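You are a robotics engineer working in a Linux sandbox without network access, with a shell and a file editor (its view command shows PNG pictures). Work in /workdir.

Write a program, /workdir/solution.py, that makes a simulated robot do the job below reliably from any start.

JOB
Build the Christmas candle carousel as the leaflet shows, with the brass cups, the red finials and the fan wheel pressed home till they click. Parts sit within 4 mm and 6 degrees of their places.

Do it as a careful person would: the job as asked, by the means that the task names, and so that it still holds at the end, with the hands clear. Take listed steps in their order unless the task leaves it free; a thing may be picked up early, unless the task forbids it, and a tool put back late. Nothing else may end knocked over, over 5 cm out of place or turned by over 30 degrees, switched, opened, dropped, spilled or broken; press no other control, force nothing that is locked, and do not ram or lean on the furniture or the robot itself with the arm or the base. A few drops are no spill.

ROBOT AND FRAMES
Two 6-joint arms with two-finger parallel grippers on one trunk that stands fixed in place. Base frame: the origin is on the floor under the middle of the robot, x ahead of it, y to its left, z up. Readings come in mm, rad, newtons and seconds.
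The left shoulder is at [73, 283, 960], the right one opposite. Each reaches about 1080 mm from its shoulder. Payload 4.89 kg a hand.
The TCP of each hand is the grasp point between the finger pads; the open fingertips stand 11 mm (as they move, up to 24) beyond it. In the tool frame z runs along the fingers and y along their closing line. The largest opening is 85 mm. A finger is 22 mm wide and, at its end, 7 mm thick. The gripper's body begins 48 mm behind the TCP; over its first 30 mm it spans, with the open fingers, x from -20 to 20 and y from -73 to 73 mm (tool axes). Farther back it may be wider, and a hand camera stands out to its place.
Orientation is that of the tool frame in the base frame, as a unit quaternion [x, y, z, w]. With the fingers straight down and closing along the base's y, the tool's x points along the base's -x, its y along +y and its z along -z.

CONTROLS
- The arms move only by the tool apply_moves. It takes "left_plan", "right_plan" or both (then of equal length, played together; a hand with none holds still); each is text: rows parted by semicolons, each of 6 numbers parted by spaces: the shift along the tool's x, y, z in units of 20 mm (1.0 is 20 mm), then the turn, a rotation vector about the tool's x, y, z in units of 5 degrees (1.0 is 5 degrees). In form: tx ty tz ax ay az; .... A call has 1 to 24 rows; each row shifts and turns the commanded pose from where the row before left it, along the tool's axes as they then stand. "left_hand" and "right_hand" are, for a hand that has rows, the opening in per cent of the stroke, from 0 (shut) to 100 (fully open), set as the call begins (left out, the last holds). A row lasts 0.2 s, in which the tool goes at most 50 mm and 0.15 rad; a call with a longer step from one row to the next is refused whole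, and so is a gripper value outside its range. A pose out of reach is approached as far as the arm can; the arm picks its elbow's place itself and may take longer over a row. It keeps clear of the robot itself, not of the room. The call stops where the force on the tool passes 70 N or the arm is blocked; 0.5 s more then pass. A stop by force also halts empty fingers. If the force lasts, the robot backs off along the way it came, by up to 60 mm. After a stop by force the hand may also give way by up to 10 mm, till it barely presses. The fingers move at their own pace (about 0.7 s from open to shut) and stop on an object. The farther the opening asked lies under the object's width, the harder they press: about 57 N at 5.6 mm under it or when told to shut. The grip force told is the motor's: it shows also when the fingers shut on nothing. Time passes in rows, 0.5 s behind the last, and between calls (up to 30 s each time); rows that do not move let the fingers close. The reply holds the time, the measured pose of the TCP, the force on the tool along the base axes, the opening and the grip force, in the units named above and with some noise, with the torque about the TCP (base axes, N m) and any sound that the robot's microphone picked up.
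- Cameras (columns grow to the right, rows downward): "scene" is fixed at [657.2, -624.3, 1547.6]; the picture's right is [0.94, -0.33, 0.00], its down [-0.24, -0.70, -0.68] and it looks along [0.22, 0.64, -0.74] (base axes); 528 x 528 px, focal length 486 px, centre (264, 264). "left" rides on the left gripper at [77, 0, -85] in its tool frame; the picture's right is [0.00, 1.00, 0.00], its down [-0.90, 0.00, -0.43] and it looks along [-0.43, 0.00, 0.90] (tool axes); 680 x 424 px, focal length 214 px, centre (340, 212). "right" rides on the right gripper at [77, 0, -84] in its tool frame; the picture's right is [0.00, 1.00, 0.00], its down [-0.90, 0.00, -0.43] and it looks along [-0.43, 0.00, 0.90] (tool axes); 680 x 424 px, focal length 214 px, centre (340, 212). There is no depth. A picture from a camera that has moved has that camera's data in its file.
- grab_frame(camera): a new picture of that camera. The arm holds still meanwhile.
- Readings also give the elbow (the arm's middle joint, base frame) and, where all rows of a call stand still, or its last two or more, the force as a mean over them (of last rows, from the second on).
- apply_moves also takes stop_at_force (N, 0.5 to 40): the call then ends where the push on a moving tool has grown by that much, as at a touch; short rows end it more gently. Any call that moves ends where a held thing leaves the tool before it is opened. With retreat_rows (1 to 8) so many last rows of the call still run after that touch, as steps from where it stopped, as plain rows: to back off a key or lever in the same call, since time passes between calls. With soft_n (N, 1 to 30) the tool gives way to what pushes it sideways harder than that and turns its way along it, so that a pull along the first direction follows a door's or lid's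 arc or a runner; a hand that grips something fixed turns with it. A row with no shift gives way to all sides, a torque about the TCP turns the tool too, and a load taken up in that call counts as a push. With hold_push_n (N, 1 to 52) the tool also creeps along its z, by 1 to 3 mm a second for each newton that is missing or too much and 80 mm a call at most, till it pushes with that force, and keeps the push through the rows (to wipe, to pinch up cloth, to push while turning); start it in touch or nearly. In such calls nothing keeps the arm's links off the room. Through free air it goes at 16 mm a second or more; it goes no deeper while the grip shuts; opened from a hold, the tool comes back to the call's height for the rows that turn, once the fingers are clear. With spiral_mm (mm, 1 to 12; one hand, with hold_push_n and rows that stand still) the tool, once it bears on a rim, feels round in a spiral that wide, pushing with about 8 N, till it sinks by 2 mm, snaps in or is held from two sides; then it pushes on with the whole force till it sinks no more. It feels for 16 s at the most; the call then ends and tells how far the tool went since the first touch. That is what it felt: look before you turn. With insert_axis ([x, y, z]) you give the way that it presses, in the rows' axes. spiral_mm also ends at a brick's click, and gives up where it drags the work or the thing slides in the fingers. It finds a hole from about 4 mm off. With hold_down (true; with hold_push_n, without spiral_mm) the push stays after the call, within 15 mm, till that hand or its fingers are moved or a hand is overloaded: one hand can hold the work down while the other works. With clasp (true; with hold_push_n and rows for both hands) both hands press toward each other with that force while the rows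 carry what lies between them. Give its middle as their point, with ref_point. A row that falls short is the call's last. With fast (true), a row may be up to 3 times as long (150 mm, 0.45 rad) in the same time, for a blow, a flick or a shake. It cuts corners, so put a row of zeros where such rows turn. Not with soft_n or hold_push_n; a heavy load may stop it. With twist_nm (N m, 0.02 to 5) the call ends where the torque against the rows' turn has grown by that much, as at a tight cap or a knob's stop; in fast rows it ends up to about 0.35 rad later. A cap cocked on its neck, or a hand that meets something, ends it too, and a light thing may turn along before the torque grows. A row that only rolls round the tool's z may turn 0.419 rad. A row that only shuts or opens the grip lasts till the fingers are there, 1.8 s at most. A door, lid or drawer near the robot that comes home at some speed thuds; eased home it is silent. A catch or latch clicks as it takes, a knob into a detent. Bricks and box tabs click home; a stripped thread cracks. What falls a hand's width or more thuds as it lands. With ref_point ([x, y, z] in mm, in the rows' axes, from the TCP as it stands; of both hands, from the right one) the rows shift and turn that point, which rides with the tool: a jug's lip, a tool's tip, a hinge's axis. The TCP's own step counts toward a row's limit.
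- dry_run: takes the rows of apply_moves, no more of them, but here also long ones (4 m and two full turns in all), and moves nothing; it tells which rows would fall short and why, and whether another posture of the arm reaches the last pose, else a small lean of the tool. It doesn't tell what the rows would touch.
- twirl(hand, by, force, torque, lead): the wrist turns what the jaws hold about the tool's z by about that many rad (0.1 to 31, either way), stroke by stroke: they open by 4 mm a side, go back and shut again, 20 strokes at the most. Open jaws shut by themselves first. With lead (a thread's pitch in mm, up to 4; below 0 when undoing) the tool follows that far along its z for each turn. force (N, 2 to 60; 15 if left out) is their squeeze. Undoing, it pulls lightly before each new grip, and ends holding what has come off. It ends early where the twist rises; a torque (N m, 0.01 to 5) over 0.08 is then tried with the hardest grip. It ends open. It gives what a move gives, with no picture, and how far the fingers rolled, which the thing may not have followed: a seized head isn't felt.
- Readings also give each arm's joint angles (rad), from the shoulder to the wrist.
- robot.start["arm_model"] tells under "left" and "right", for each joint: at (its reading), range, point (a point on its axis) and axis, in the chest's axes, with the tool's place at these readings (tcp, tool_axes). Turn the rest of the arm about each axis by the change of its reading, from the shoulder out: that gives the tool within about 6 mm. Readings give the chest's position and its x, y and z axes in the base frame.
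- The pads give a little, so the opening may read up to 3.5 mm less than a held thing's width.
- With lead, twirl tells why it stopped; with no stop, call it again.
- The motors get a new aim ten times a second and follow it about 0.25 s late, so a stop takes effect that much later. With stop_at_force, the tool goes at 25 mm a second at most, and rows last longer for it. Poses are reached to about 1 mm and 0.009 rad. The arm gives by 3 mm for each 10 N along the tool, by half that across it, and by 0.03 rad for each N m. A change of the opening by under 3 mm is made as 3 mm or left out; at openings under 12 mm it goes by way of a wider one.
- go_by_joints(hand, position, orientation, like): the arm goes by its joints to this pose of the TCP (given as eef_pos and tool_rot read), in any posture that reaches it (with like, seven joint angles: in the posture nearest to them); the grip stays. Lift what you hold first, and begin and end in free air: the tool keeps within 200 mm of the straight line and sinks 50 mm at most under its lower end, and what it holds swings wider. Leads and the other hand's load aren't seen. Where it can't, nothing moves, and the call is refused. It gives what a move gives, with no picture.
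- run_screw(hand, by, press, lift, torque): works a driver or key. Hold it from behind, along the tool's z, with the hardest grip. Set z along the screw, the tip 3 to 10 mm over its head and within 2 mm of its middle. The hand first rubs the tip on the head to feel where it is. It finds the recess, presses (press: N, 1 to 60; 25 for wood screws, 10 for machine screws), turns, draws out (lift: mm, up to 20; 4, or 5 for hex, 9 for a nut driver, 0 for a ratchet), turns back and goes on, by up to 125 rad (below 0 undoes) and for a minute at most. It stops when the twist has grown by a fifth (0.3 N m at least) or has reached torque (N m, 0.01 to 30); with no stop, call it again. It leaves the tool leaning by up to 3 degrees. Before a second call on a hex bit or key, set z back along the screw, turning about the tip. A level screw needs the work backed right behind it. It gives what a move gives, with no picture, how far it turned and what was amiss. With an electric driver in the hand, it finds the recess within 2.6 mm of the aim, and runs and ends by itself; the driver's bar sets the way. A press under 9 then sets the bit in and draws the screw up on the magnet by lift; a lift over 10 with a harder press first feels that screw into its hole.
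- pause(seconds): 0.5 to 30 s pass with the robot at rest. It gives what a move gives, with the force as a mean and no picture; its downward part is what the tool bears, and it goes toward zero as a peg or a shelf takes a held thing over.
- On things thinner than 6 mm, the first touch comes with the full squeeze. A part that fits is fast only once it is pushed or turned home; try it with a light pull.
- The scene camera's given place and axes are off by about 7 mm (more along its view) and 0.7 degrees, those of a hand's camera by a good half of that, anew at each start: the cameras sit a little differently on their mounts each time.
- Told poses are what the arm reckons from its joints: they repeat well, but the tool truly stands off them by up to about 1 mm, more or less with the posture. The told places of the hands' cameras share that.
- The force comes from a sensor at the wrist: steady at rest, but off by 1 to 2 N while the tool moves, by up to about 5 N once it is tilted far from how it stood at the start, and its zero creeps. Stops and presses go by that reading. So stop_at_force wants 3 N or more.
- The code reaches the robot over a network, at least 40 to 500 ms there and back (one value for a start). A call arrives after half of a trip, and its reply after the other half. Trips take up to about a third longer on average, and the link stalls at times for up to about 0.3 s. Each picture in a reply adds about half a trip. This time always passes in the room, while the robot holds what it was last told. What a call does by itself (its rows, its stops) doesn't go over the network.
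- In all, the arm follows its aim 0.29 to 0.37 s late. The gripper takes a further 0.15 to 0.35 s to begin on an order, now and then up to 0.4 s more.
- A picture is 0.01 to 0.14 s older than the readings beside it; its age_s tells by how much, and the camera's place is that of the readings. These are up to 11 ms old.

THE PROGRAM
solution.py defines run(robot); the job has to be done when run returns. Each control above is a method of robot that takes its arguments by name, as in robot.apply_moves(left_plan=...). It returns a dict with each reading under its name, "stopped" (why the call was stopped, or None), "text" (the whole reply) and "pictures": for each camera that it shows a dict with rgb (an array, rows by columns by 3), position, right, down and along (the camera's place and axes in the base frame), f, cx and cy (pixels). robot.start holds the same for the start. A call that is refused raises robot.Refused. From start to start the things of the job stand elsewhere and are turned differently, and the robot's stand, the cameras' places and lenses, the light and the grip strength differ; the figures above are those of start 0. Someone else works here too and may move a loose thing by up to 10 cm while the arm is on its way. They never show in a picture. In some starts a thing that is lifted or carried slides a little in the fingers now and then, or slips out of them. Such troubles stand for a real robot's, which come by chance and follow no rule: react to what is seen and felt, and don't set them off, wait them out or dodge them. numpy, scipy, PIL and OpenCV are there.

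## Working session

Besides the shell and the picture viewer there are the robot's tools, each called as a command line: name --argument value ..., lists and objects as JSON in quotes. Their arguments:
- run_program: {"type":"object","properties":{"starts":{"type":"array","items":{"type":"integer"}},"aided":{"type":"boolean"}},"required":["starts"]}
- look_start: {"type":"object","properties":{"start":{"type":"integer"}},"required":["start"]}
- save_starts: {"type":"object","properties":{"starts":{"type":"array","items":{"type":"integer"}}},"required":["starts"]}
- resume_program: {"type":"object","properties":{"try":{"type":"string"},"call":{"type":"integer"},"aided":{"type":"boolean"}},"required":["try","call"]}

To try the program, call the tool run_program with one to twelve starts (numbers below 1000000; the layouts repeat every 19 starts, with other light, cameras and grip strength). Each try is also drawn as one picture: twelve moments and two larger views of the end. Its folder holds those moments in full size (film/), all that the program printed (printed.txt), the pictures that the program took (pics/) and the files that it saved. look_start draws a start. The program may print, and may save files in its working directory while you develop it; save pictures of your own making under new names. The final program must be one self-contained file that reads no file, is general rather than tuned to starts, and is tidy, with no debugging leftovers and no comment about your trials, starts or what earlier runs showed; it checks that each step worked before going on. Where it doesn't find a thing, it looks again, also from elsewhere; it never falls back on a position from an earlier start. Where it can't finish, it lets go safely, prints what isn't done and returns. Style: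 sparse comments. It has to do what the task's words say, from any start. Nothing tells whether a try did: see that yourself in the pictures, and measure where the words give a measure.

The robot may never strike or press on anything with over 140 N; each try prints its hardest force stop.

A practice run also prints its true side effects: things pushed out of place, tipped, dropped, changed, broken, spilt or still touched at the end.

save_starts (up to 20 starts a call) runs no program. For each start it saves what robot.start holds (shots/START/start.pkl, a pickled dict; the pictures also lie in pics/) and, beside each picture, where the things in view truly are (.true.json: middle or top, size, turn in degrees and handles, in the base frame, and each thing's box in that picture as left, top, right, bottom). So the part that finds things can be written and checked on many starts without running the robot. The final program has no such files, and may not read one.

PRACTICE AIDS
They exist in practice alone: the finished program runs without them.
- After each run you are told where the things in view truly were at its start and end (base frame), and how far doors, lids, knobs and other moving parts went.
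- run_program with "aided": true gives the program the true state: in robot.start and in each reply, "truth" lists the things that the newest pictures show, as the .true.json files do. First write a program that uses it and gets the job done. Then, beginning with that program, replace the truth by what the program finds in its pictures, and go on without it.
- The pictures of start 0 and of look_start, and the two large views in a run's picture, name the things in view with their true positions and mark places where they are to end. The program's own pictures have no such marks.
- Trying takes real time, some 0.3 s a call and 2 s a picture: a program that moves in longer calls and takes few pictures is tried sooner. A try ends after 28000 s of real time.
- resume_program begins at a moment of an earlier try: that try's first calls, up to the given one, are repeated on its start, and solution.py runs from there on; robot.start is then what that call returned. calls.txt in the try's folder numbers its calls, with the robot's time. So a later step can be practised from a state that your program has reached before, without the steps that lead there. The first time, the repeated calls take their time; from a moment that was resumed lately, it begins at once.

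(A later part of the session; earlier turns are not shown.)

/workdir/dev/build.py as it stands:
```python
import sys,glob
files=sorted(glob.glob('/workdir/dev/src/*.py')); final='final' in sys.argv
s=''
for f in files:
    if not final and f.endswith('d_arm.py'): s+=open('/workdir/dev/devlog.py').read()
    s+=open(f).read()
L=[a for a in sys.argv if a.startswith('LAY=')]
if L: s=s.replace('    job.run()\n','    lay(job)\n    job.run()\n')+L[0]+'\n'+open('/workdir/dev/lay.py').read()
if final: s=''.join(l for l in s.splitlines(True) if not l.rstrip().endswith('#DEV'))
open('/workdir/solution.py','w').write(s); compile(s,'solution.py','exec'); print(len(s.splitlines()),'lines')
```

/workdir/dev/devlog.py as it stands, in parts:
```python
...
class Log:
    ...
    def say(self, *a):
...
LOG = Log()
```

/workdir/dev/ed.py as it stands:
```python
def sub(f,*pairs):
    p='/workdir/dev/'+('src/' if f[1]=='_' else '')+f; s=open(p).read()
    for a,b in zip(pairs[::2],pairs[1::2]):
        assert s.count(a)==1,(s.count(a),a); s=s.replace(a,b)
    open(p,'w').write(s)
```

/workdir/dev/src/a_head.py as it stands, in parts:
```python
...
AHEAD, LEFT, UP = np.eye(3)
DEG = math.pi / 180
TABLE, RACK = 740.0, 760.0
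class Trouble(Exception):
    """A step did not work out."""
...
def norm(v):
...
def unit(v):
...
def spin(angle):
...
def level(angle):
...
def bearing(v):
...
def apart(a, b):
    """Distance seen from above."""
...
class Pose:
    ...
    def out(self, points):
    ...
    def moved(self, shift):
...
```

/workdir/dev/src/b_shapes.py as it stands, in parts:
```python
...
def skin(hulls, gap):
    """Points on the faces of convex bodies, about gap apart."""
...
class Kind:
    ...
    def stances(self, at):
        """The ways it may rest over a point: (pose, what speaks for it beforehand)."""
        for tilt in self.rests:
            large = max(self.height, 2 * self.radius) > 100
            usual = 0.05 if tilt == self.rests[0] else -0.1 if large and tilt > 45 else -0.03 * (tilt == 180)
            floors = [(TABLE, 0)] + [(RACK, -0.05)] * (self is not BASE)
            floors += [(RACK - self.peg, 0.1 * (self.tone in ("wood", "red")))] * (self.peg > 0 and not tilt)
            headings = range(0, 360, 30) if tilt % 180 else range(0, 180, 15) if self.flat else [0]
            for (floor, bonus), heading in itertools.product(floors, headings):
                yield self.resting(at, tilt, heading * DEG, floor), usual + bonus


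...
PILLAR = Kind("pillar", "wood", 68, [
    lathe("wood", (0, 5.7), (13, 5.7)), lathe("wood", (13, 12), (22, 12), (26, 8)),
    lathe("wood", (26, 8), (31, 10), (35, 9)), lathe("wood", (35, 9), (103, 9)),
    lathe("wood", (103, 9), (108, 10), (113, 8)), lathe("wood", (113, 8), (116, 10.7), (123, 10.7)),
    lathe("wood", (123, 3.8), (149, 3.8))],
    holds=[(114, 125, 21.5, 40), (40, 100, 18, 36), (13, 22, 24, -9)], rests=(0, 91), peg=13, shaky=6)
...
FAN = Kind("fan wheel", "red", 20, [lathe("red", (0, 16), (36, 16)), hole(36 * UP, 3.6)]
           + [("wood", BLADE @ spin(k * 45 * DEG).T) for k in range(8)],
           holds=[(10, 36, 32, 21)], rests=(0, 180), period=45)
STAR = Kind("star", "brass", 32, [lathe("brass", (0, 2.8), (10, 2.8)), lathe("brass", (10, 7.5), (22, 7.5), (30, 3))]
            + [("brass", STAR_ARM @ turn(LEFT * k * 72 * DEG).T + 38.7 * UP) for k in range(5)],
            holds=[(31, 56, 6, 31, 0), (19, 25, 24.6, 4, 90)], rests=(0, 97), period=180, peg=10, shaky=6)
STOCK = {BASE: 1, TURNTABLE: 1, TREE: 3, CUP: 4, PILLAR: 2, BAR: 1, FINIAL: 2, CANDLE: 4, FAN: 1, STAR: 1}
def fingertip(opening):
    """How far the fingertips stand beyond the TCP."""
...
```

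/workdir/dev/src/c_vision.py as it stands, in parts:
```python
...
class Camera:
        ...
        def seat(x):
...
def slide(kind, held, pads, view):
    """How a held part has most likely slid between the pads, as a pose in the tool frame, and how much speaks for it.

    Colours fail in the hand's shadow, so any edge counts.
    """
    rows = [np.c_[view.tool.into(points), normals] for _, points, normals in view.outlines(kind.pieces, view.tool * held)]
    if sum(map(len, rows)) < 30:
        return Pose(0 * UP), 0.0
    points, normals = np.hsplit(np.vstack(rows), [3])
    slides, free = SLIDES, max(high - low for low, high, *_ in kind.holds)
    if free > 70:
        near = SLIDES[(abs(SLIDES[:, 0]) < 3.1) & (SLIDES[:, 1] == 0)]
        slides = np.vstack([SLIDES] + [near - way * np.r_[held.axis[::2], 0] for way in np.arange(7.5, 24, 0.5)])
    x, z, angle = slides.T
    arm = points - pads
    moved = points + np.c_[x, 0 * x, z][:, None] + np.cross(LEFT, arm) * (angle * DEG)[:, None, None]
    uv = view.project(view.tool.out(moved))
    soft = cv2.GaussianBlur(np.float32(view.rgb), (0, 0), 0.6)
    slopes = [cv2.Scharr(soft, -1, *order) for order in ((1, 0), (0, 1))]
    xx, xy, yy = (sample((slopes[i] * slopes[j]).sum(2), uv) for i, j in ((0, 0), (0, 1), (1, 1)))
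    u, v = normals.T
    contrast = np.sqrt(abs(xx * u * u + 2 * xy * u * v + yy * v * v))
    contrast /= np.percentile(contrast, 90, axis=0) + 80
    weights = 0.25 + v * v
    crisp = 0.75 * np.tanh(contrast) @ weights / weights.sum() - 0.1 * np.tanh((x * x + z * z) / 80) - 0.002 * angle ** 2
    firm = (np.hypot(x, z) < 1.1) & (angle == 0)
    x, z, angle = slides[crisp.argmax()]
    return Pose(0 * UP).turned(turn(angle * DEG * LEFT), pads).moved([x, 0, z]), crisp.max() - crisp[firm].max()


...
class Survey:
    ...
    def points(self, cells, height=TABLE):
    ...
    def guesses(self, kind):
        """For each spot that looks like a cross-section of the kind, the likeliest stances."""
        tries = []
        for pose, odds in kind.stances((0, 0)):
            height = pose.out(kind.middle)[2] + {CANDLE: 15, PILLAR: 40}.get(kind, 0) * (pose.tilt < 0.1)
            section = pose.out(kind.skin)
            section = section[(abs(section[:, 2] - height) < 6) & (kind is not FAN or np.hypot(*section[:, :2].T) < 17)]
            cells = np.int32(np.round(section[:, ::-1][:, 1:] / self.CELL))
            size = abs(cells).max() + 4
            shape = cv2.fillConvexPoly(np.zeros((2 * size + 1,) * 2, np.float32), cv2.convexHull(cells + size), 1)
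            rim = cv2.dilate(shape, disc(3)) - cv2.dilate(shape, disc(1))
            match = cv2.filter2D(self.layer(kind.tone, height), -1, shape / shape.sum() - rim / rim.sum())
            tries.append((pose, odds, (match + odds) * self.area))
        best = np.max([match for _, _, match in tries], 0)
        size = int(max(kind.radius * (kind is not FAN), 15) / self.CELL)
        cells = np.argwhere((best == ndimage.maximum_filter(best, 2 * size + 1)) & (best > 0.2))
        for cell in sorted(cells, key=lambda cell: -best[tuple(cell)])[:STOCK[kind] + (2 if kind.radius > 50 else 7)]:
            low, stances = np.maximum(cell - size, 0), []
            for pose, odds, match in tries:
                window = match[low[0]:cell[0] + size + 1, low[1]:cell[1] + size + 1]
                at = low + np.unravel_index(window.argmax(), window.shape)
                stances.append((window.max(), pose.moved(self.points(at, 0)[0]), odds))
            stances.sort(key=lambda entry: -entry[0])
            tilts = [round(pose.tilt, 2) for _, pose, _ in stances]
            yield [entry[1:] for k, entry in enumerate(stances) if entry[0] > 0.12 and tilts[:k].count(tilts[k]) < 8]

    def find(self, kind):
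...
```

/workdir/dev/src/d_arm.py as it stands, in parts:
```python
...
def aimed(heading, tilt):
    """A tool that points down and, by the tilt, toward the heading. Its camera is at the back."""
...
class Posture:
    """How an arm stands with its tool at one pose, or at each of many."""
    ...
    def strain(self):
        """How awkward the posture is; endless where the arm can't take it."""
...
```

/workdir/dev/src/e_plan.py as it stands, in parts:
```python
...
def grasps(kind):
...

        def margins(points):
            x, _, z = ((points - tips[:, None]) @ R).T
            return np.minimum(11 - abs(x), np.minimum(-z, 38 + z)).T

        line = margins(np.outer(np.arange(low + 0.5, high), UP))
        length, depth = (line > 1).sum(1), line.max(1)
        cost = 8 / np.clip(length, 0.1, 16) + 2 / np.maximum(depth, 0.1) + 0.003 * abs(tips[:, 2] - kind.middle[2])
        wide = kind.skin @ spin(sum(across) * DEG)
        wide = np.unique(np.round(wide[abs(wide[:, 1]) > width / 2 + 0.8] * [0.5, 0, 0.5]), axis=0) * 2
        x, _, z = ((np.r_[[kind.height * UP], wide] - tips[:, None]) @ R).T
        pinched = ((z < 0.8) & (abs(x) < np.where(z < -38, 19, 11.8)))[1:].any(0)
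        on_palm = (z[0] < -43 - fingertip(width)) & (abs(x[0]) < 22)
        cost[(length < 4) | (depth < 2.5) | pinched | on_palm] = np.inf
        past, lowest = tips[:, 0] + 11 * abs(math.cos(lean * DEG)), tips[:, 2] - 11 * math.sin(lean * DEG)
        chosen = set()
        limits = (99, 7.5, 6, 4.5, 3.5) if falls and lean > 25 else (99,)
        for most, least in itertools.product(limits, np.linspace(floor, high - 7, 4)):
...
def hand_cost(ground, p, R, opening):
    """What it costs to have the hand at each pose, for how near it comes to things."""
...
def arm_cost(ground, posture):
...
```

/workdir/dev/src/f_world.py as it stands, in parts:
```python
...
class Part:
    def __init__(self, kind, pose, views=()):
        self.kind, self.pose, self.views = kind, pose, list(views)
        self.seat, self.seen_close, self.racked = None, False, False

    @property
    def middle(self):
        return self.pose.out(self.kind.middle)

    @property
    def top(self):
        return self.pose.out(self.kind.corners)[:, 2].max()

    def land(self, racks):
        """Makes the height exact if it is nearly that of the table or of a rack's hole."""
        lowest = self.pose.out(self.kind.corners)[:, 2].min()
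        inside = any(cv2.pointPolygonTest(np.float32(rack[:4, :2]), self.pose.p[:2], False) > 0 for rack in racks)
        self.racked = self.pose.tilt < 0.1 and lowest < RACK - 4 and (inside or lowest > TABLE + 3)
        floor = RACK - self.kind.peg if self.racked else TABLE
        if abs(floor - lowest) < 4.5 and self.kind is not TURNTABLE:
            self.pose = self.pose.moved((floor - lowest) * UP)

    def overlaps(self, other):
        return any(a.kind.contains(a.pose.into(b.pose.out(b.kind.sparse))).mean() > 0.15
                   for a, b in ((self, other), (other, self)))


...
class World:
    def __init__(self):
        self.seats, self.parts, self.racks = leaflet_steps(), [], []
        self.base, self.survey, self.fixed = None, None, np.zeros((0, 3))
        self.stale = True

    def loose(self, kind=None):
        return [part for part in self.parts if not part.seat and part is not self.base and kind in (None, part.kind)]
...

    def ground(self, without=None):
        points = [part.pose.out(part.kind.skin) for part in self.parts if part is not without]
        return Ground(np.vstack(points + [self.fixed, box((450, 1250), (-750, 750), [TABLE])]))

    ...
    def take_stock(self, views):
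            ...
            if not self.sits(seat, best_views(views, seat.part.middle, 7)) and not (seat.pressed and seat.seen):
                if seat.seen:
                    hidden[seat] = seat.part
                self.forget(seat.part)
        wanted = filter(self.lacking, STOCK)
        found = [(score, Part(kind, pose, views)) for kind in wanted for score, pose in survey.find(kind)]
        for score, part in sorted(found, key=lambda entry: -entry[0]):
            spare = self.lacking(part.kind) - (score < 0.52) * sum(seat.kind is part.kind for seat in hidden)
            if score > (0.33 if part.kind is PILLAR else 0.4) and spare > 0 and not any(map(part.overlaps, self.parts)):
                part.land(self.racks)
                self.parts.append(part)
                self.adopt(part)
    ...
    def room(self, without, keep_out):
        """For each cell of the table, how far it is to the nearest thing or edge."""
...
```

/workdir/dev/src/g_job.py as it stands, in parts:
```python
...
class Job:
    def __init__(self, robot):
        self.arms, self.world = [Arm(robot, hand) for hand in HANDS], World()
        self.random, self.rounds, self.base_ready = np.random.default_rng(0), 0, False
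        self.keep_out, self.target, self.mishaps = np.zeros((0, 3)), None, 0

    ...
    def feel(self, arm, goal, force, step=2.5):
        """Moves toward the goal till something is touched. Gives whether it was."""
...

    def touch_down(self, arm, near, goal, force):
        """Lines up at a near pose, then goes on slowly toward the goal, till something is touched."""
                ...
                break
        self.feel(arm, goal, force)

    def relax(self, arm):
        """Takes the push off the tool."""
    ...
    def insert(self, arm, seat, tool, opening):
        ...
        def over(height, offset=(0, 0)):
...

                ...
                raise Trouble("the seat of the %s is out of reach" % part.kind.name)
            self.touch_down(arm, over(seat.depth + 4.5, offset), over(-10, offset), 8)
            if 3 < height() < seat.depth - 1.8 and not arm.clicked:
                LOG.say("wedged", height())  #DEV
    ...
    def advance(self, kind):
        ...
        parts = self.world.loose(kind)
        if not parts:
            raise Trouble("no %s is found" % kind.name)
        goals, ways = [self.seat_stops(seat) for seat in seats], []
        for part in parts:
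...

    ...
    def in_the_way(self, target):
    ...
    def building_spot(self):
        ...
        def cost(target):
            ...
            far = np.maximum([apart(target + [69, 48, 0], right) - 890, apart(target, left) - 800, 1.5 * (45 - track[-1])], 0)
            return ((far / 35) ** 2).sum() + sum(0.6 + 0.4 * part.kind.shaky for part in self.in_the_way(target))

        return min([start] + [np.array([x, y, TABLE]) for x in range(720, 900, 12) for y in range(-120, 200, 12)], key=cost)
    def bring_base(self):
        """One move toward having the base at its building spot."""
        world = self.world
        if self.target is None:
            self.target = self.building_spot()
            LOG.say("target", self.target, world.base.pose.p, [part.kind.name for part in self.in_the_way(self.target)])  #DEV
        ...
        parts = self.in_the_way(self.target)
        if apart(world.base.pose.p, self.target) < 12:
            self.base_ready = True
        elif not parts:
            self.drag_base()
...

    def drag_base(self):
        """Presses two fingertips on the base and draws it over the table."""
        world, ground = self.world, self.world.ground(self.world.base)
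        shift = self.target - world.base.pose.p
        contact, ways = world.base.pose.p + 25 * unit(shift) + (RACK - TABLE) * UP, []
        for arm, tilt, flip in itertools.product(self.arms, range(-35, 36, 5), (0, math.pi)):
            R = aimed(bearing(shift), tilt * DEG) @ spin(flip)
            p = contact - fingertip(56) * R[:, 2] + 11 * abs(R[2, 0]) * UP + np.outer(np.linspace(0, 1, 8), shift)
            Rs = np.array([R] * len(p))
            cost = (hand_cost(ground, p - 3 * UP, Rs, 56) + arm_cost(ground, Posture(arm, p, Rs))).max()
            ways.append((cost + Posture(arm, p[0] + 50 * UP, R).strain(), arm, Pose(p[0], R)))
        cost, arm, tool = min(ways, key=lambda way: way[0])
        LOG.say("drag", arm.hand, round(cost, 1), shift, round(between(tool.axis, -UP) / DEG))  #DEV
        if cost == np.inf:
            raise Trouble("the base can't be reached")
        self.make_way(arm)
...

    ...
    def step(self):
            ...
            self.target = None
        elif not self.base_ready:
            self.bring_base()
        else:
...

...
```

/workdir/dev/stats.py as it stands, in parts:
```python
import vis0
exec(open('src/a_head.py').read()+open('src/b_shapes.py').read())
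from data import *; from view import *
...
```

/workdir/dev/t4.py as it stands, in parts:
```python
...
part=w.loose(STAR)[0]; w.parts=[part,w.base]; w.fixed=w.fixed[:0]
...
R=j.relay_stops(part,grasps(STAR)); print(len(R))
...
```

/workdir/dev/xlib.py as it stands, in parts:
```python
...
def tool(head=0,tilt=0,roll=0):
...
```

View /workdir/pics/a.png

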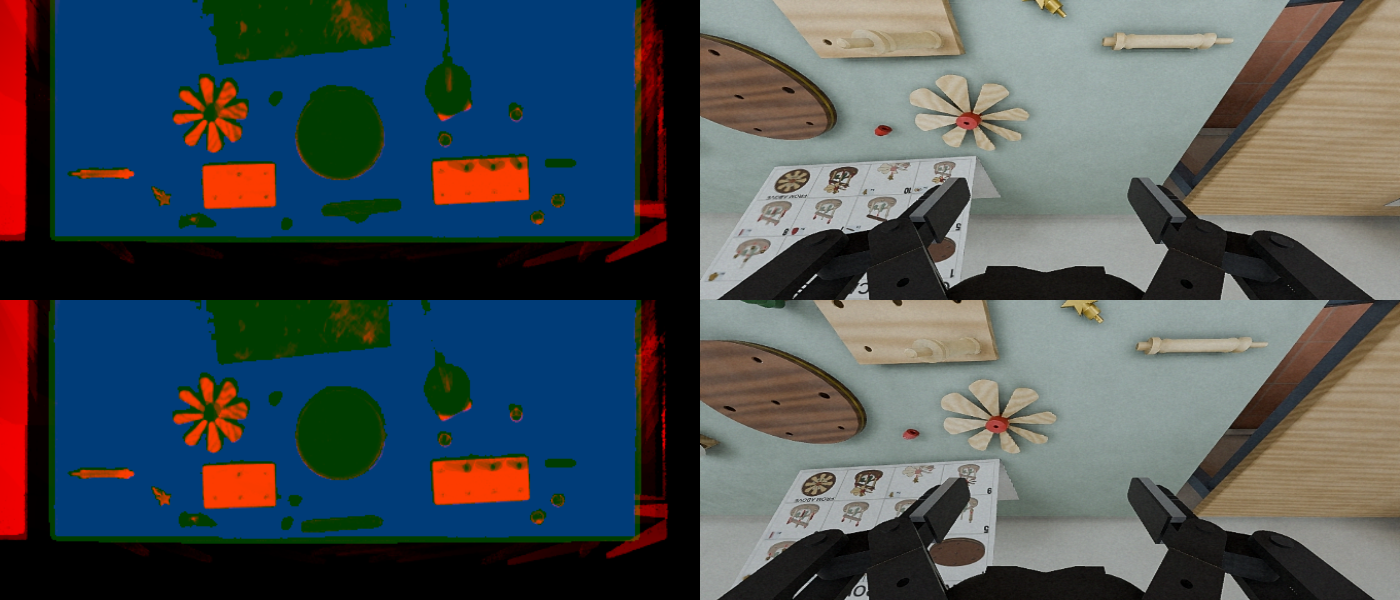

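```bash
cd /workdir/dev; cat > e1.py <<'E'
from ed import sub
sub('c_vision.py','''        best = np.max([match for _, _, match in tries], 0)
        size = int(max(kind.radius * (kind is not FAN), 15) / self.CELL)
        cells = np.argwhere((best == ndimage.maximum_filter(best, 2 * size + 1)) & (best > 0.2))
        for cell in sorted(cells, key=lambda cell: -best[tuple(cell)])[:STOCK[kind] + (2 if kind.radius > 50 else 7)]:
            low, stances = np.maximum(cell - size, 0), []
            for pose, odds, match in tries:
                window = match[low[0]:cell[0] + size + 1, low[1]:cell[1] + size + 1]
                at = low + np.unravel_index(window.argmax(), window.shape)
                stances.append((window.max(), pose.moved(self.points(at, 0)[0]), odds))
            stances.sort(key=lambda entry: -entry[0])
            tilts = [round(pose.tilt, 2) for _, pose, _ in stances]
            yield [entry[1:] for k, entry in enumerate(stances) if entry[0] > 0.12 and tilts[:k].count(tilts[k]) < 8]
''','''        size, spots = int(max(kind.radius * (kind is not FAN), 15) / self.CELL), []
        fallen = [entry for entry in tries if entry[0].tilt > 30 * DEG]
        for group, least, count in ((tries, 0.2, STOCK[kind] + (2 if kind.radius > 50 else 7)), (fallen, 0.08, 2)):
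            best = np.max([match for _, _, match in group] + [0 * self.area], 0)
            cells = np.argwhere((best == ndimage.maximum_filter(best, 2 * size + 1)) & (best > least))
            cells = [cell for cell in cells if all(norm(cell - spot) > size for spot in spots)]
            for cell in sorted(cells, key=lambda cell: -best[tuple(cell)])[:count]:
                spots.append(cell)
                yield self.stances_near(cell, size, group, 0.6 * least)

    def stances_near(self, cell, size, tries, least):
        low, stances = np.maximum(cell - size, 0), []
        for pose, odds, match in tries:
            window = match[low[0]:cell[0] + size + 1, low[1]:cell[1] + size + 1]
            at = low + np.unravel_index(window.argmax(), window.shape)
            stances.append((window.max(), pose.moved(self.points(at, 0)[0]), odds))
        stances.sort(key=lambda entry: -entry[0])
        tilts = [round(pose.tilt, 2) for _, pose, _ in stances]
        return [entry[1:] for k, entry in enumerate(stances) if entry[0] > least and tilts[:k].count(tilts[k]) < 8]
''',
'''    firm = (np.hypot(x, z) < 1.1) & (angle == 0)
''','''    crisp -= 0.003 * np.minimum((x * view.tool.R[2, 2] - z * view.tool.R[2, 0]) ** 2, 12)
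    firm = (np.hypot(x, z) < 1.1) & (angle == 0)
''')
sub('b_shapes.py','(19, 25, 24.6, 4, 90)','(10, 22, 15, 1.5, 90)',
'headings = range(0, 360, 30) if tilt % 180','headings = range(0, 360, 15 if large else 30) if tilt % 180')
sub('e_plan.py','''        wide = kind.skin @ spin(sum(across) * DEG)
''','''        wide = kind.skin[(kind.skin[:, 2] > 36) | (kind is not STAR)] @ spin(sum(across) * DEG)
''')
sub('f_world.py','score > (0.33 if part.kind is PILLAR else 0.4)','score > (0.31 if part.kind in self.missed else 0.4)',
'''        self.stale = True

    def loose''','''        self.stale, self.missed = True, set()

    def loose''')
sub('g_job.py','''        if not parts:
            raise Trouble("no %s is found" % kind.name)''','''        if not parts:
            self.world.missed.add(kind)
            raise Trouble("no %s is found" % kind.name)''',
'''    def touch_down(self, arm, near, goal, force):''','''    def touch_down(self, arm, near, goal, force, step=2.5):''',
'''        self.feel(arm, goal, force)

''','''        self.feel(arm, goal, force, step)

''',
'''            self.touch_down(arm, over(seat.depth + 4.5, offset), over(-10, offset), 8)
''','''            # A leaning hand gives way sideways when it meets the rim, which tips the part in the fingers.
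            gently = (5, 1.25) if arm.grasp.lean > 40 * DEG else (8,)
            self.touch_down(arm, over(seat.depth + 4.5, offset), over(-10, offset), *gently)
''')
E
python3 e1.py; python3 t5.py; python3 t4.py 2>&1 | cut -c1-700
```

```text
[([800.0, 367.0, 815.0], 0), ([713.0, -614.0, 828.0], 0), ([1025.0, 625.0, 815.0], 0), ([779.0, 343.0, 815.0], 0), ([848.0, -611.0, 815.0], 0), ([737.0, -257.0, 808.0], 0), ([773.0, 313.0, 815.0], 0), ([698.0, 730.0, 815.0], 0), ([1094.0, 718.0, 815.0], 0), ([800.0, 625.0, 752.0], 91), ([734.0, 322.0, 752.0], 91)]
7 0.6934380040565982 [800.7 632.2 751. ] 90.57958705956385 1.0
[([800.0, 370.0, 815.0], 0), ([716.0, -641.0, 815.0], 0), ([728.0, 304.0, 815.0], 0), ([716.0, -611.0, 815.0], 0), ([875.0, 703.0, 815.0], 0), ([728.0, -302.0, 815.0], 0), ([1046.0, 619.0, 815.0], 0), ([725.0, -269.0, 815.0], 0), ([785.0, 304.0, 815.0], 0), ([800.0, 625.0, 752.0], 91), ([743.0, -230.0, 752.0], 91)]
7 0.6970927820471485 [800.6 632.  751.2] 90.27032680661816 1.0
0 [(15, 38), (15, 45), (15, 52), (15, 59), (15, 75), (15, 90), (15, 105), (15, 128)] [(15, 38), (15, 45), (15, 52), (15, 59), (15, 75), (15, 90), (15, 105), (15, 128)]
90 [(15, 52), (15, 59), (15, 75), (15, 90), (15, 105), (15, 128)] [(15, 52), (15, 59), (15, 75), (15, 90), (15, 105), (15, 128)]
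180 [(15, 38), (15, 45), (15, 52), (15, 59), (15, 75), (15, 90), (15, 105), (15, 128)] [(15, 38), (15, 45), (15, 52), (15, 59), (15, 75), (15, 90), (15, 105), (15, 128)]
270 [(15, 38), (15, 45), (15, 52), (15, 59), (15, 75), (15, 90), (15, 105), (15, 128)] [(15, 38), (15, 45), (15, 52), (15, 59), (15, 75), (15, 90), (15, 105), (15, 128)]
[[751.8 200.  750.3]
 [741.8 200.  749. ]
 [729.9 200.  747.6]
 [693.2 200.  743.1]]

252
[893. 148. 740.] 0 inf [(6, 0), (6, 10), (6, 20), (6, 30), (6, 38), (6, 45), (6, 52), (6, 59)]
[893. 148. 740.] 0 13.256276 [(6, 0), (6, 10), (6, 20), (6, 30), (6, 38), (6, 45), (6, 52), (6, 59), (15, 59)]
[893. 148. 740.] 0 inf [(6, 0), (6, 10), (6, 20), (6, 30), (6, 38), (6, 45), (6, 52), (6, 59)]
[(38, [-3.0, 0.0, 10.0]), (38, [-3.0, 0.0, 13.0]), (38, [-2.0, 0.0, 9.0]), (45, [-2.0, 0.0, 10.0]), (45, [-2.0, 0.0, 14.0]), (52, [-1.0, 0.0, 11.0]), (52, [-1.0, 0.0, 15.0]), (59, [-2.0, 0.0, 12.0]), (59, [-0.0, 0.0, 11.0]), (59, [-0.0, 0.0, 16.0])]
```

```bash
cd /workdir/dev; cat > e2.py <<'E'
from ed import sub
sub('g_job.py','''        self.random, self.rounds, self.base_ready = np.random.default_rng(0), 0, False
''','''        self.random, self.rounds, self.site = np.random.default_rng(0), 0, None
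''',
'''            return ((far / 35) ** 2).sum() + sum(0.6 + 0.4 * part.kind.shaky for part in self.in_the_way(target))
''','''            clearing = sum(0.6 + 0.4 * part.kind.shaky for part in self.in_the_way(target))
            return ((far / 35) ** 2).sum() + clearing + 3 * (world.begun and target is not start)
''',
'''        if apart(world.base.pose.p, self.target) < 12:
            self.base_ready = True
''','''        if apart(world.base.pose.p, self.target) < 12 or (self.site is not None and self.mishaps > 3):
            self.site = self.target = world.base.pose.p
''',
'''        contact, ways = world.base.pose.p + 25 * unit(shift) + (RACK - TABLE) * UP, []
        for arm, tilt, flip in itertools.product(self.arms, range(-35, 36, 5), (0, math.pi)):
            R = aimed(bearing(shift), tilt * DEG) @ spin(flip)
            p = contact - fingertip(56) * R[:, 2] + 11 * abs(R[2, 0]) * UP + np.outer(np.linspace(0, 1, 8), shift)
            Rs = np.array([R] * len(p))
            cost = (hand_cost(ground, p - 3 * UP, Rs, 56) + arm_cost(ground, Posture(arm, p, Rs))).max()
            ways.append((cost + Posture(arm, p[0] + 50 * UP, R).strain(), arm, Pose(p[0], R)))
''','''        contacts, ways = [(78, angle) for angle in range(-40, 41, 10)] if world.begun else [(25, 0)], []
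        for arm, (radius, angle), tilt, flip in itertools.product(self.arms, contacts, range(-35, 36, 5), (0, math.pi)):
            R = aimed(bearing(shift) + angle * DEG, tilt * DEG) @ spin(flip)
            contact = world.base.pose.p + radius * level(bearing(shift) + angle * DEG) + (RACK - TABLE) * UP
            p = contact - fingertip(56) * R[:, 2] + 11 * abs(R[2, 0]) * UP + np.outer(np.linspace(0, 1, 8), shift)
            Rs = np.array([R] * len(p))
            cost = (hand_cost(others, p - 3 * UP, Rs, 56) + arm_cost(others, Posture(arm, p, Rs))).max()
            cost += hand_cost(ground, p[:1] - 3 * UP, Rs[:1], 56)[0] * world.begun + abs(angle) / 20
            ways.append((cost + Posture(arm, p[0] + 50 * UP, R).strain(), arm, Pose(p[0], R)))
''',
'''        world, ground = self.world, self.world.ground(self.world.base)
        shift = self.target''','''        world = self.world
        ground, others = world.ground(world.base), world.ground(world.base, *(seat.part for seat in world.seats))
        shift = self.target''',
'''        if cost == np.inf:
            raise Trouble("the base can't be reached")''','''        if not cost < np.inf:
            raise Trouble("the base can't be reached")''',
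'''        elif not self.base_ready:
''','''        elif self.site is None or apart(self.site, world.base.pose.p) > 20:
''')
sub('f_world.py','''    def ground(self, without=None):
        points = [part.pose.out(part.kind.skin) for part in self.parts if part is not without]
''','''    @property
    def begun(self):
        return any(seat.part for seat in self.seats)

    def ground(self, *without):
        points = [part.pose.out(part.kind.skin) for part in self.parts if part not in without]
''')
E
python3 e2.py; grep -n "base_ready" *.py src/*.py; sed -n 1,60p fake.py
```

```text
e2.py:2:sub('g_job.py','''        self.random, self.rounds, self.base_ready = np.random.default_rng(0), 0, False
e2.py:10:            self.base_ready = True
e2.py:38:'''        elif not self.base_ready:
tumble.py:9:        while not j.base_ready: j.step()
from dv import *
class Robot:
    def __init__(s):
        s.start=pickle.load(open('/workdir/shots/0/start.pkl','rb')); s.r={k:v for k,v in s.start.items()}; s.r['t']=0; s.bad=0
        s.P={h:Pose(s.r[h+'_eef_pos'],Rotation.from_quat(s.r[h+'_tool_rot']).as_matrix()) for h in HANDS}
    def apply_moves(s,**k):
        for a in s.job.arms:
            h=a.hand
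            if h+'_plan' in k:
                for row in k[h+'_plan'].split(';'):
                    v=np.array(row.split(),float); assert norm(v[:3])*20<50 and norm(v[3:])*5*DEG<.15
                    s.P[h]=s.P[h]*Pose(v[:3]*20,turn(v[3:]*5*DEG)); s.r['t']+=.2
                    q=Posture(a,s.P[h].p,s.P[h].R)
                    if q.span>812 or q.forward<200 or abs(q.roll)>3.03: s.bad+=1; LOG.say('BAD',s.P[h].p,q.span,q.forward,q.roll)
                s.r[h+'_eef_pos']=s.P[h].p; s.r[h+'_tool_rot']=Rotation.from_matrix(s.P[h].R).as_quat(); s.r['t']+=.9; LOG.t=s.r['t']
        return s.r
class Fake(Job):
    def check_hold(s,arm): pass
    def look_round(s):
        if s.rounds and not all(x.done for x in s.world.seats): raise KeyError('stuck')
        if not s.rounds:
            w=s.world; w.take_stock(s.views)
        s.rounds+=1; s.world.stale=False
    def look(s,arm): return None
    def pick(s,arm,part,grasp,tool,o):
        s.make_way(arm); s.travel(arm,arm.in_reach(tool.moved(50*UP))); s.move(arm,[tool]); s.n+=1
        arm.part,arm.grasp,arm.held=part,grasp,tool.inv()*part.pose; return True
    def set_down(s,arm,tool,o):
        s.travel(arm,arm.in_reach(tool.moved(25*UP))); s.move(arm,[tool]); p=tool*arm.held; arm.part.pose=p.moved((TABLE-p.out(arm.part.kind.corners)[:,2].min())*UP); s.let_go(arm,o)
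    def insert(s,arm,seat,tool,o):
        s.travel(arm,arm.in_reach(tool.moved((seat.depth+26)*UP))); s.move(arm,[tool]); arm.part.pose=tool*arm.held; s.world.fill(seat,arm.part); seat.pressed=arm.grasp.lean<PRESS_LEAN; s.let_go(arm,o)
    def press(s,arm,seat,zero): seat.pressed=True; LOG.say('again',seat.kind.name,arm.hand,round(arm.grasp.lean/DEG))
def world_of(run):
    f='/workdir/dev/cache/%s.pkl'%run
    if not os.path.exists(f):
        L=load(run); V=views_of(L); w=World(); w.take_stock(V); S=w.survey
        os.makedirs('/workdir/dev/cache',exist_ok=True)
        pickle.dump(dict(parts=[(p.kind.name,p.pose.p,p.pose.R) for p in w.parts],racks=w.racks,fixed=w.fixed,bare=S.bare,table=S.table),open(f,'wb'))
    d=pickle.load(open(f,'rb')); w=World(); w.parts=[Part(KINDS[n],Pose(p,R)) for n,p,R in d['parts']]; w.base=[p for p in w.parts if p.kind is BASE][0]
    w.racks,w.fixed=d['racks'],d['fixed']; w.survey=Survey.__new__(Survey); w.survey.bare,w.survey.table=d['bare'],d['table']; w.stale=False
    w.locate_carousel=lambda v:None; w.sits=lambda *a:True
    return w
if __name__=='__main__':
    for k in map(int,sys.argv[1:]):
        run=[r for r in survey_sets() if int(r[-2:])%19==k][0]
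        LOG.file=open('/workdir/dev/cache_%d.txt'%k,'w'); LOG.move=lambda *a:None
        w=world_of(run); r=Robot(); j=Fake(r); r.job=j; j.world=w; j.rounds=1; j.n=0; t0=time.time()
        try: j.run(); msg=''
        except KeyError as e: msg='STUCK'
        print(k,msg,'parts',len(w.parts),'carries',j.n,'bad',r.bad,'sim %.0f'%r.r['t'],'cpu %.0f'%(time.time()-t0),flush=True)
```

```bash
cd /workdir/dev; cat > e3.py <<'E'
from ed import sub
sub('g_job.py','''            cost = (hand_cost(others, p - 3 * UP, Rs, 56) + arm_cost(others, Posture(arm, p, Rs))).max()
            cost += hand_cost(ground, p[:1] - 3 * UP, Rs[:1], 56)[0] * world.begun + abs(angle) / 20
            ways.append((cost + Posture(arm, p[0] + 50 * UP, R).strain(), arm, Pose(p[0], R)))
''','''            cost = sum((hand_cost(things, p[:n] - 3 * UP, Rs[:n], 56) + arm_cost(things, Posture(arm, p[:n], Rs[:n]))).max()
                       for things, n in ((ground, 1), (others, len(p))))
            ways.append((cost / 2 + abs(angle) / 20 + Posture(arm, p[0] + 50 * UP, R).strain(), arm, Pose(p[0], R)))
''','if not cost < np.inf:','if cost == np.inf:')
E
python3 e3.py; sed -i 's/while not j.base_ready/while j.site is None/' tumble.py
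cat >> lay.py <<'E'
    step, state = job.step, [0]
    def stepping():
        if not state[0] and not w.stale and sum(s.done for s in w.seats) >= (1, 5, 9, 4)[int(w.base.pose.p[1]) % 4]:
            for a in (0, 25, -25, 50, -50):
                job.target = w.base.pose.p + 90 * level(a * DEG)
                if not job.in_the_way(job.target) and w.room(w.base, w.fixed[:0])[w.survey.cells([job.target + 95 * level(b) for b in np.arange(0, 6.3, .3) if math.cos(b - a * DEG) > 0.3])].min() > 10:
                    state[0] = 1; LOG.say('SHOVE', job.target); job.drag_base(); w.stale = True; return
            job.target = None
        step()
    job.step = stepping
E
python3 build.py 'LAY=[(STAR,[97]),(PILLAR,[91]),(TREE,[101])]'; (python3 tumble.py '[8]' '[2,3,4]' 1 &  python3 fake.py 5 & wait)
```

```text
1881 lines
The carousel is built.
5  parts 20 carries 25 bad 0 sim 651 cpu 35
star 97 2:2 3:2 4:3
```

run_program --starts '[40,41,42,47,51]' --aided true

```text
start 40: the program ran to its end; ended at 1683 s after 813 calls; force stops 0; side effects: none; picture: runs/015_start40/film.png
truly, at the start (base frame, mm): carousel base middle [854.0, 15.0, 750.0], turned -104.0 degrees; turntable middle [961.0, -209.0, 837.0], turned -106.0 degrees; fir tree middle [699.0, 435.0, 772.0], turned -175.0 degrees; fir tree middle [615.0, 165.0, 772.0], turned -92.0 degrees; fir tree middle [614.0, 405.0, 772.0], turned -154.0 degrees; pillar middle [743.0, 375.0, 821.0], turned -90.0 degrees; pillar middle [743.0, 315.0, 821.0], turned -90.0 degrees; cross bar middle [692.0, 48.0, 747.0], turned -94.0 degrees; candle middle [759.0, -157.0, 778.0], turned -90.0 degrees; candle middle [759.0, -219.0, 778.0], turned -90.0 degrees; candle middle [759.0, -281.0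, 778.0], turned -90.0 degrees; candle middle [759.0, -343.0, 778.0], turned -90.0 degrees; star middle [622.0, 338.0, 770.0], turned -162.0 degrees; finial middle [639.0, -49.0, 750.0], turned 172.0 degrees; finial middle [690.0, 189.0, 750.0], turned -44.0 degrees; candle cup middle [640.0, -202.0, 754.0], turned 45.0 degrees
truly, at the end (base frame, mm): carousel base middle [716.0, 34.0, 750.0], turned -103.0 degrees; turntable middle [716.0, 34.0, 839.0], turned -102.0 degrees; fir tree middle [740.0, 60.0, 800.0], turned 120.0 degrees; fir tree middle [726.0, 1.0, 800.0], turned 136.0 degrees; fir tree middle [682.0, 41.0, 800.0], turned 175.0 degrees; pillar middle [698.0, -44.0, 821.0], turned -130.0 degrees; pillar middle [735.0, 112.0, 821.0], turned -120.0 degrees; cross bar middle [716.0, 34.0, 877.0], turned 77.0 degrees; candle middle [794.0, 65.0, 799.0], turned 154.0 degrees; candle middle [772.0, -29.0, 799.0], turned -114.0 degrees; candle middle [661.0, 98.0, 799.0], turned -115.0 degrees; candle middle [638.0, 4.0, 799.0], turned -84.0 degrees; star middle [716.0, 34.0, 970.0], turned 76.0 degrees; finial middle [698.0, -44.0, 898.0], turned -42.0 degrees; finial middle [735.0, 112.0, 898.0], turned 144.0 degrees; candle cup middle [794.0, 65.0, 765.0], turned 76.0 degrees
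150 laid
183 TROUBLE the finial is not where it was
The carousel is built.

start 41: the program ran to its end; ended at 1549 s after 842 calls; force stops 0; side effects: none; picture: runs/015_start41/film.png
truly, at the start (base frame, mm): carousel base middle [892.0, 62.0, 750.0], turned -80.0 degrees; turntable middle [984.0, -200.0, 837.0], turned -66.0 degrees; fir tree middle [693.0, 21.0, 772.0], turned -49.0 degrees; fir tree middle [728.0, 438.0, 772.0], turned 10.0 degrees; fir tree middle [685.0, 434.0, 772.0], turned 5.0 degrees; pillar middle [798.0, 364.0, 821.0], turned -88.0 degrees; pillar middle [800.0, 304.0, 821.0], turned -88.0 degrees; cross bar middle [719.0, 10.0, 747.0], turned -86.0 degrees; candle middle [808.0, -182.0, 778.0], turned -87.0 degrees; candle middle [811.0, -244.0, 778.0], turned -87.0 degrees; candle middle [814.0, -306.0, 778.0], turned -87.0 degrees; candle middle [818.0, -368.0, 778.0], turned -87.0 degrees; star middle [803.0, 451.0, 770.0], turned 117.0 degrees; finial middle [978.0, 215.0, 750.0], turned -48.0 degrees; finial middle [678.0, 193.0, 750.0], turned 153.0 degrees; candle cup middle [736.0, -460.0, 754.0], turned 140.0 degrees
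truly, at the end (base frame, mm): carousel base middle [763.0, -2.0, 750.0], turned -81.0 degrees; turntable middle [763.0, -2.0, 839.0], turned -81.0 degrees; fir tree middle [785.0, -29.0, 800.0], turned 74.0 degrees; fir tree middle [776.0, 31.0, 800.0], turned 102.0 degrees; fir tree middle [729.0, -8.0, 800.0], turned -9.0 degrees; pillar middle [776.0, -81.0, 821.0], turned 52.0 degrees; pillar middle [751.0, 77.0, 821.0], turned -96.0 degrees; cross bar middle [763.0, -1.0, 877.0], turned -81.0 degrees; candle middle [839.0, -38.0, 799.0], turned -85.0 degrees; candle middle [824.0, 57.0, 799.0], turned -65.0 degrees; candle middle [688.0, 34.0, 799.0], turned -81.0 degrees; candle middle [703.0, -61.0, 799.0], turned -52.0 degrees; star middle [763.0, -2.0, 970.0], turned 99.0 degrees; finial middle [776.0, -81.0, 898.0], turned -165.0 degrees; finial middle [751.0, 77.0, 898.0], turned 41.0 degrees; candle cup middle [688.0, 35.0, 765.0], turned 131.0 degrees
89 TROUBLE lay no good grip on the star
174 laid
223 TROUBLE the cross bar is not where it was
319 TROUBLE the base can't be reached
596 TROUBLE the finial slipped out
The carousel is built.

start 42: the program ran to its end; ended at 1765 s after 782 calls; force stops 0; side effects: none; picture: runs/015_start42/film.png
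truly, at the start (base frame, mm): carousel base middle [828.0, 85.0, 750.0], turned -88.0 degrees; turntable middle [923.0, -324.0, 831.0], turned 111.0 degrees; fir tree middle [601.0, 367.0, 772.0], turned 67.0 degrees; fir tree middle [770.0, 464.0, 772.0], turned 129.0 degrees; fir tree middle [666.0, 70.0, 772.0], turned -63.0 degrees; pillar middle [699.0, 388.0, 821.0], turned -86.0 degrees; pillar middle [703.0, 328.0, 821.0], turned -86.0 degrees; cross bar middle [690.0, 50.0, 747.0], turned -90.0 degrees; candle middle [759.0, -157.0, 778.0], turned -90.0 degrees; candle middle [759.0, -219.0, 778.0], turned -90.0 degrees; candle middle [759.0, -281.0, 778.0], turned -90.0 degrees; candle middle [759.0, -343.0, 778.0], turned -90.0 degrees; star middle [640.0, -5.0, 770.0], turned 54.0 degrees; finial middle [688.0, 505.0, 750.0], turned 105.0 degrees; finial middle [641.0, -192.0, 750.0], turned -112.0 degrees; candle cup middle [629.0, -338.0, 754.0], turned 12.0 degrees
truly, at the end (base frame, mm): carousel base middle [718.0, 48.0, 750.0], turned -88.0 degrees; turntable middle [718.0, 48.0, 839.0], turned 151.0 degrees; fir tree middle [683.0, 47.0, 800.0], turned 52.0 degrees; fir tree middle [735.0, 79.0, 800.0], turned -1.0 degrees; fir tree middle [736.0, 18.0, 800.0], turned 44.0 degrees; pillar middle [715.0, 128.0, 821.0], turned -46.0 degrees; pillar middle [721.0, -32.0, 821.0], turned -120.0 degrees; cross bar middle [718.0, 48.0, 877.0], turned -88.0 degrees; candle middle [785.0, 99.0, 799.0], turned 145.0 degrees; candle middle [650.0, -3.0, 799.0], turned -90.0 degrees; candle middle [788.0, 2.0, 799.0], turned -103.0 degrees; candle middle [647.0, 94.0, 799.0], turned -95.0 degrees; star middle [718.0, 48.0, 970.0], turned -87.0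 degrees; finial middle [715.0, 128.0, 898.0], turned 163.0 degrees; finial middle [721.0, -32.0, 898.0], turned -63.0 degrees; candle cup middle [785.0, 98.0, 765.0], turned 14.0 degrees
57 TROUBLE lay no good grip on the star
176 laid
The carousel is built.

start 47: the program ran to its end; ended at 1524 s after 758 calls; force stops 0; side effects: none; picture: runs/015_start47/film.png
truly, at the start (base frame, mm): carousel base middle [877.0, 61.0, 750.0], turned -112.0 degrees; turntable middle [881.0, -291.0, 831.0], turned 161.0 degrees; fir tree middle [790.0, 443.0, 772.0], turned 112.0 degrees; fir tree middle [643.0, 364.0, 772.0], turned 64.0 degrees; fir tree middle [619.0, 200.0, 772.0], turned -123.0 degrees; pillar middle [743.0, 375.0, 821.0], turned -90.0 degrees; pillar middle [743.0, 315.0, 821.0], turned -90.0 degrees; cross bar middle [693.0, 54.0, 747.0], turned -84.0 degrees; candle middle [759.0, -157.0, 778.0], turned -90.0 degrees; candle middle [759.0, -219.0, 778.0], turned -90.0 degrees; candle middle [759.0, -281.0, 778.0], turned -90.0 degrees; candle middle [759.0, -343.0, 778.0], turned -90.0 degrees; star middle [859.0, 489.0, 770.0], turned 149.0 degrees; finial middle [635.0, -40.0, 750.0], turned -136.0 degrees; finial middle [874.0, -396.0, 750.0], turned -161.0 degrees; candle cup middle [819.0, -166.0, 754.0], turned 90.0 degrees
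truly, at the end (base frame, mm): carousel base middle [717.0, 82.0, 750.0], turned -112.0 degrees; turntable middle [717.0, 82.0, 839.0], turned 129.0 degrees; fir tree middle [722.0, 48.0, 800.0], turned -125.0 degrees; fir tree middle [685.0, 95.0, 800.0], turned 44.0 degrees; fir tree middle [744.0, 104.0, 800.0], turned 113.0 degrees; pillar middle [747.0, 157.0, 821.0], turned -74.0 degrees; pillar middle [688.0, 8.0, 821.0], turned -127.0 degrees; cross bar middle [717.0, 83.0, 877.0], turned -112.0 degrees; candle middle [799.0, 102.0, 799.0], turned 136.0 degrees; candle middle [763.0, 12.0, 799.0], turned -124.0 degrees; candle middle [635.0, 63.0, 799.0], turned -101.0 degrees; candle middle [671.0, 152.0, 799.0], turned -121.0 degrees; star middle [717.0, 82.0, 970.0], turned -111.0 degrees; finial middle [747.0, 157.0, 898.0], turned 174.0 degrees; finial middle [688.0, 8.0, 898.0], turned -57.0 degrees; candle cup middle [671.0, 152.0, 765.0], turned 175.0 degrees
149 laid
655 TROUBLE the fan wheel is not where it was
The carousel is built.

start 51: the program crashed; ended at 174 s after 74 calls; force stops 0; side effects: cc tree1 on the floor; picture: runs/015_start51/film.png
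truly, at the start (base frame, mm): carousel base middle [925.0, 33.0, 750.0], turned -85.0 degrees; turntable middle [990.0, -302.0, 827.0], turned -121.0 degrees; fir tree middle [739.0, 457.0, 772.0], turned -121.0 degrees; fir tree middle [665.0, 367.0, 772.0], turned 74.0 degrees; fir tree middle [700.0, 60.0, 772.0], turned 122.0 degrees; pillar middle [793.0, 375.0, 821.0], turned -90.0 degrees; pillar middle [793.0, 315.0, 821.0], turned -90.0 degrees; cross bar middle [682.0, 18.0, 747.0], turned -78.0 degrees; candle middle [803.0, -184.0, 778.0], turned -90.0 degrees; candle middle [803.0, -246.0, 778.0], turned -90.0 degrees; candle middle [803.0, -308.0, 778.0], turned -90.0 degrees; candle middle [803.0, -370.0, 778.0], turned -90.0 degrees; star middle [675.0, 302.0, 770.0], turned -47.0 degrees; finial middle [769.0, 148.0, 750.0], turned -66.0 degrees; finial middle [768.0, -9.0, 750.0], turned 41.0 degrees; candle cup middle [870.0, -208.0, 754.0], turned -129.0 degrees
truly, at the end (base frame, mm): carousel base middle [925.0, 33.0, 750.0], turned -85.0 degrees; turntable middle [990.0, -302.0, 827.0], turned -121.0 degrees; fir tree middle [739.0, 457.0, 772.0], turned -121.0 degrees; fir tree middle [698.0, 193.0, 12.0], turned 138.0 degrees; fir tree middle [700.0, 60.0, 772.0], turned 122.0 degrees; pillar middle [793.0, 375.0, 821.0], turned -90.0 degrees; pillar middle [793.0, 315.0, 821.0], turned -90.0 degrees; cross bar middle [682.0, 18.0, 747.0], turned -78.0 degrees; candle middle [803.0, -184.0, 778.0], turned -90.0 degrees; candle middle [803.0, -246.0, 778.0], turned -90.0 degrees; candle middle [803.0, -308.0, 778.0], turned -90.0 degrees; candle middle [803.0, -370.0, 778.0], turned -90.0 degrees; star middle [678.0, 358.0, 747.0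], turned 165.0 degrees; finial middle [769.0, 148.0, 750.0], turned -66.0 degrees; finial middle [768.0, -9.0, 750.0], turned 41.0 degrees; candle cup middle [870.0, -208.0, 754.0], turned -129.0 degrees
42 TROUBLE lay no good grip on the star
Traceback (most recent call last):
  File "solution.py", line 1850, in run
    lay(job)
    ~~~^^^^^
  File "solution.py", line 1862, in lay
    parts = sorted(w.loose(kind), key=lambda q: -q.pose.tilt); part = parts[0]
                                                                      ~~~~~^^^
IndexError: list index out of range
```

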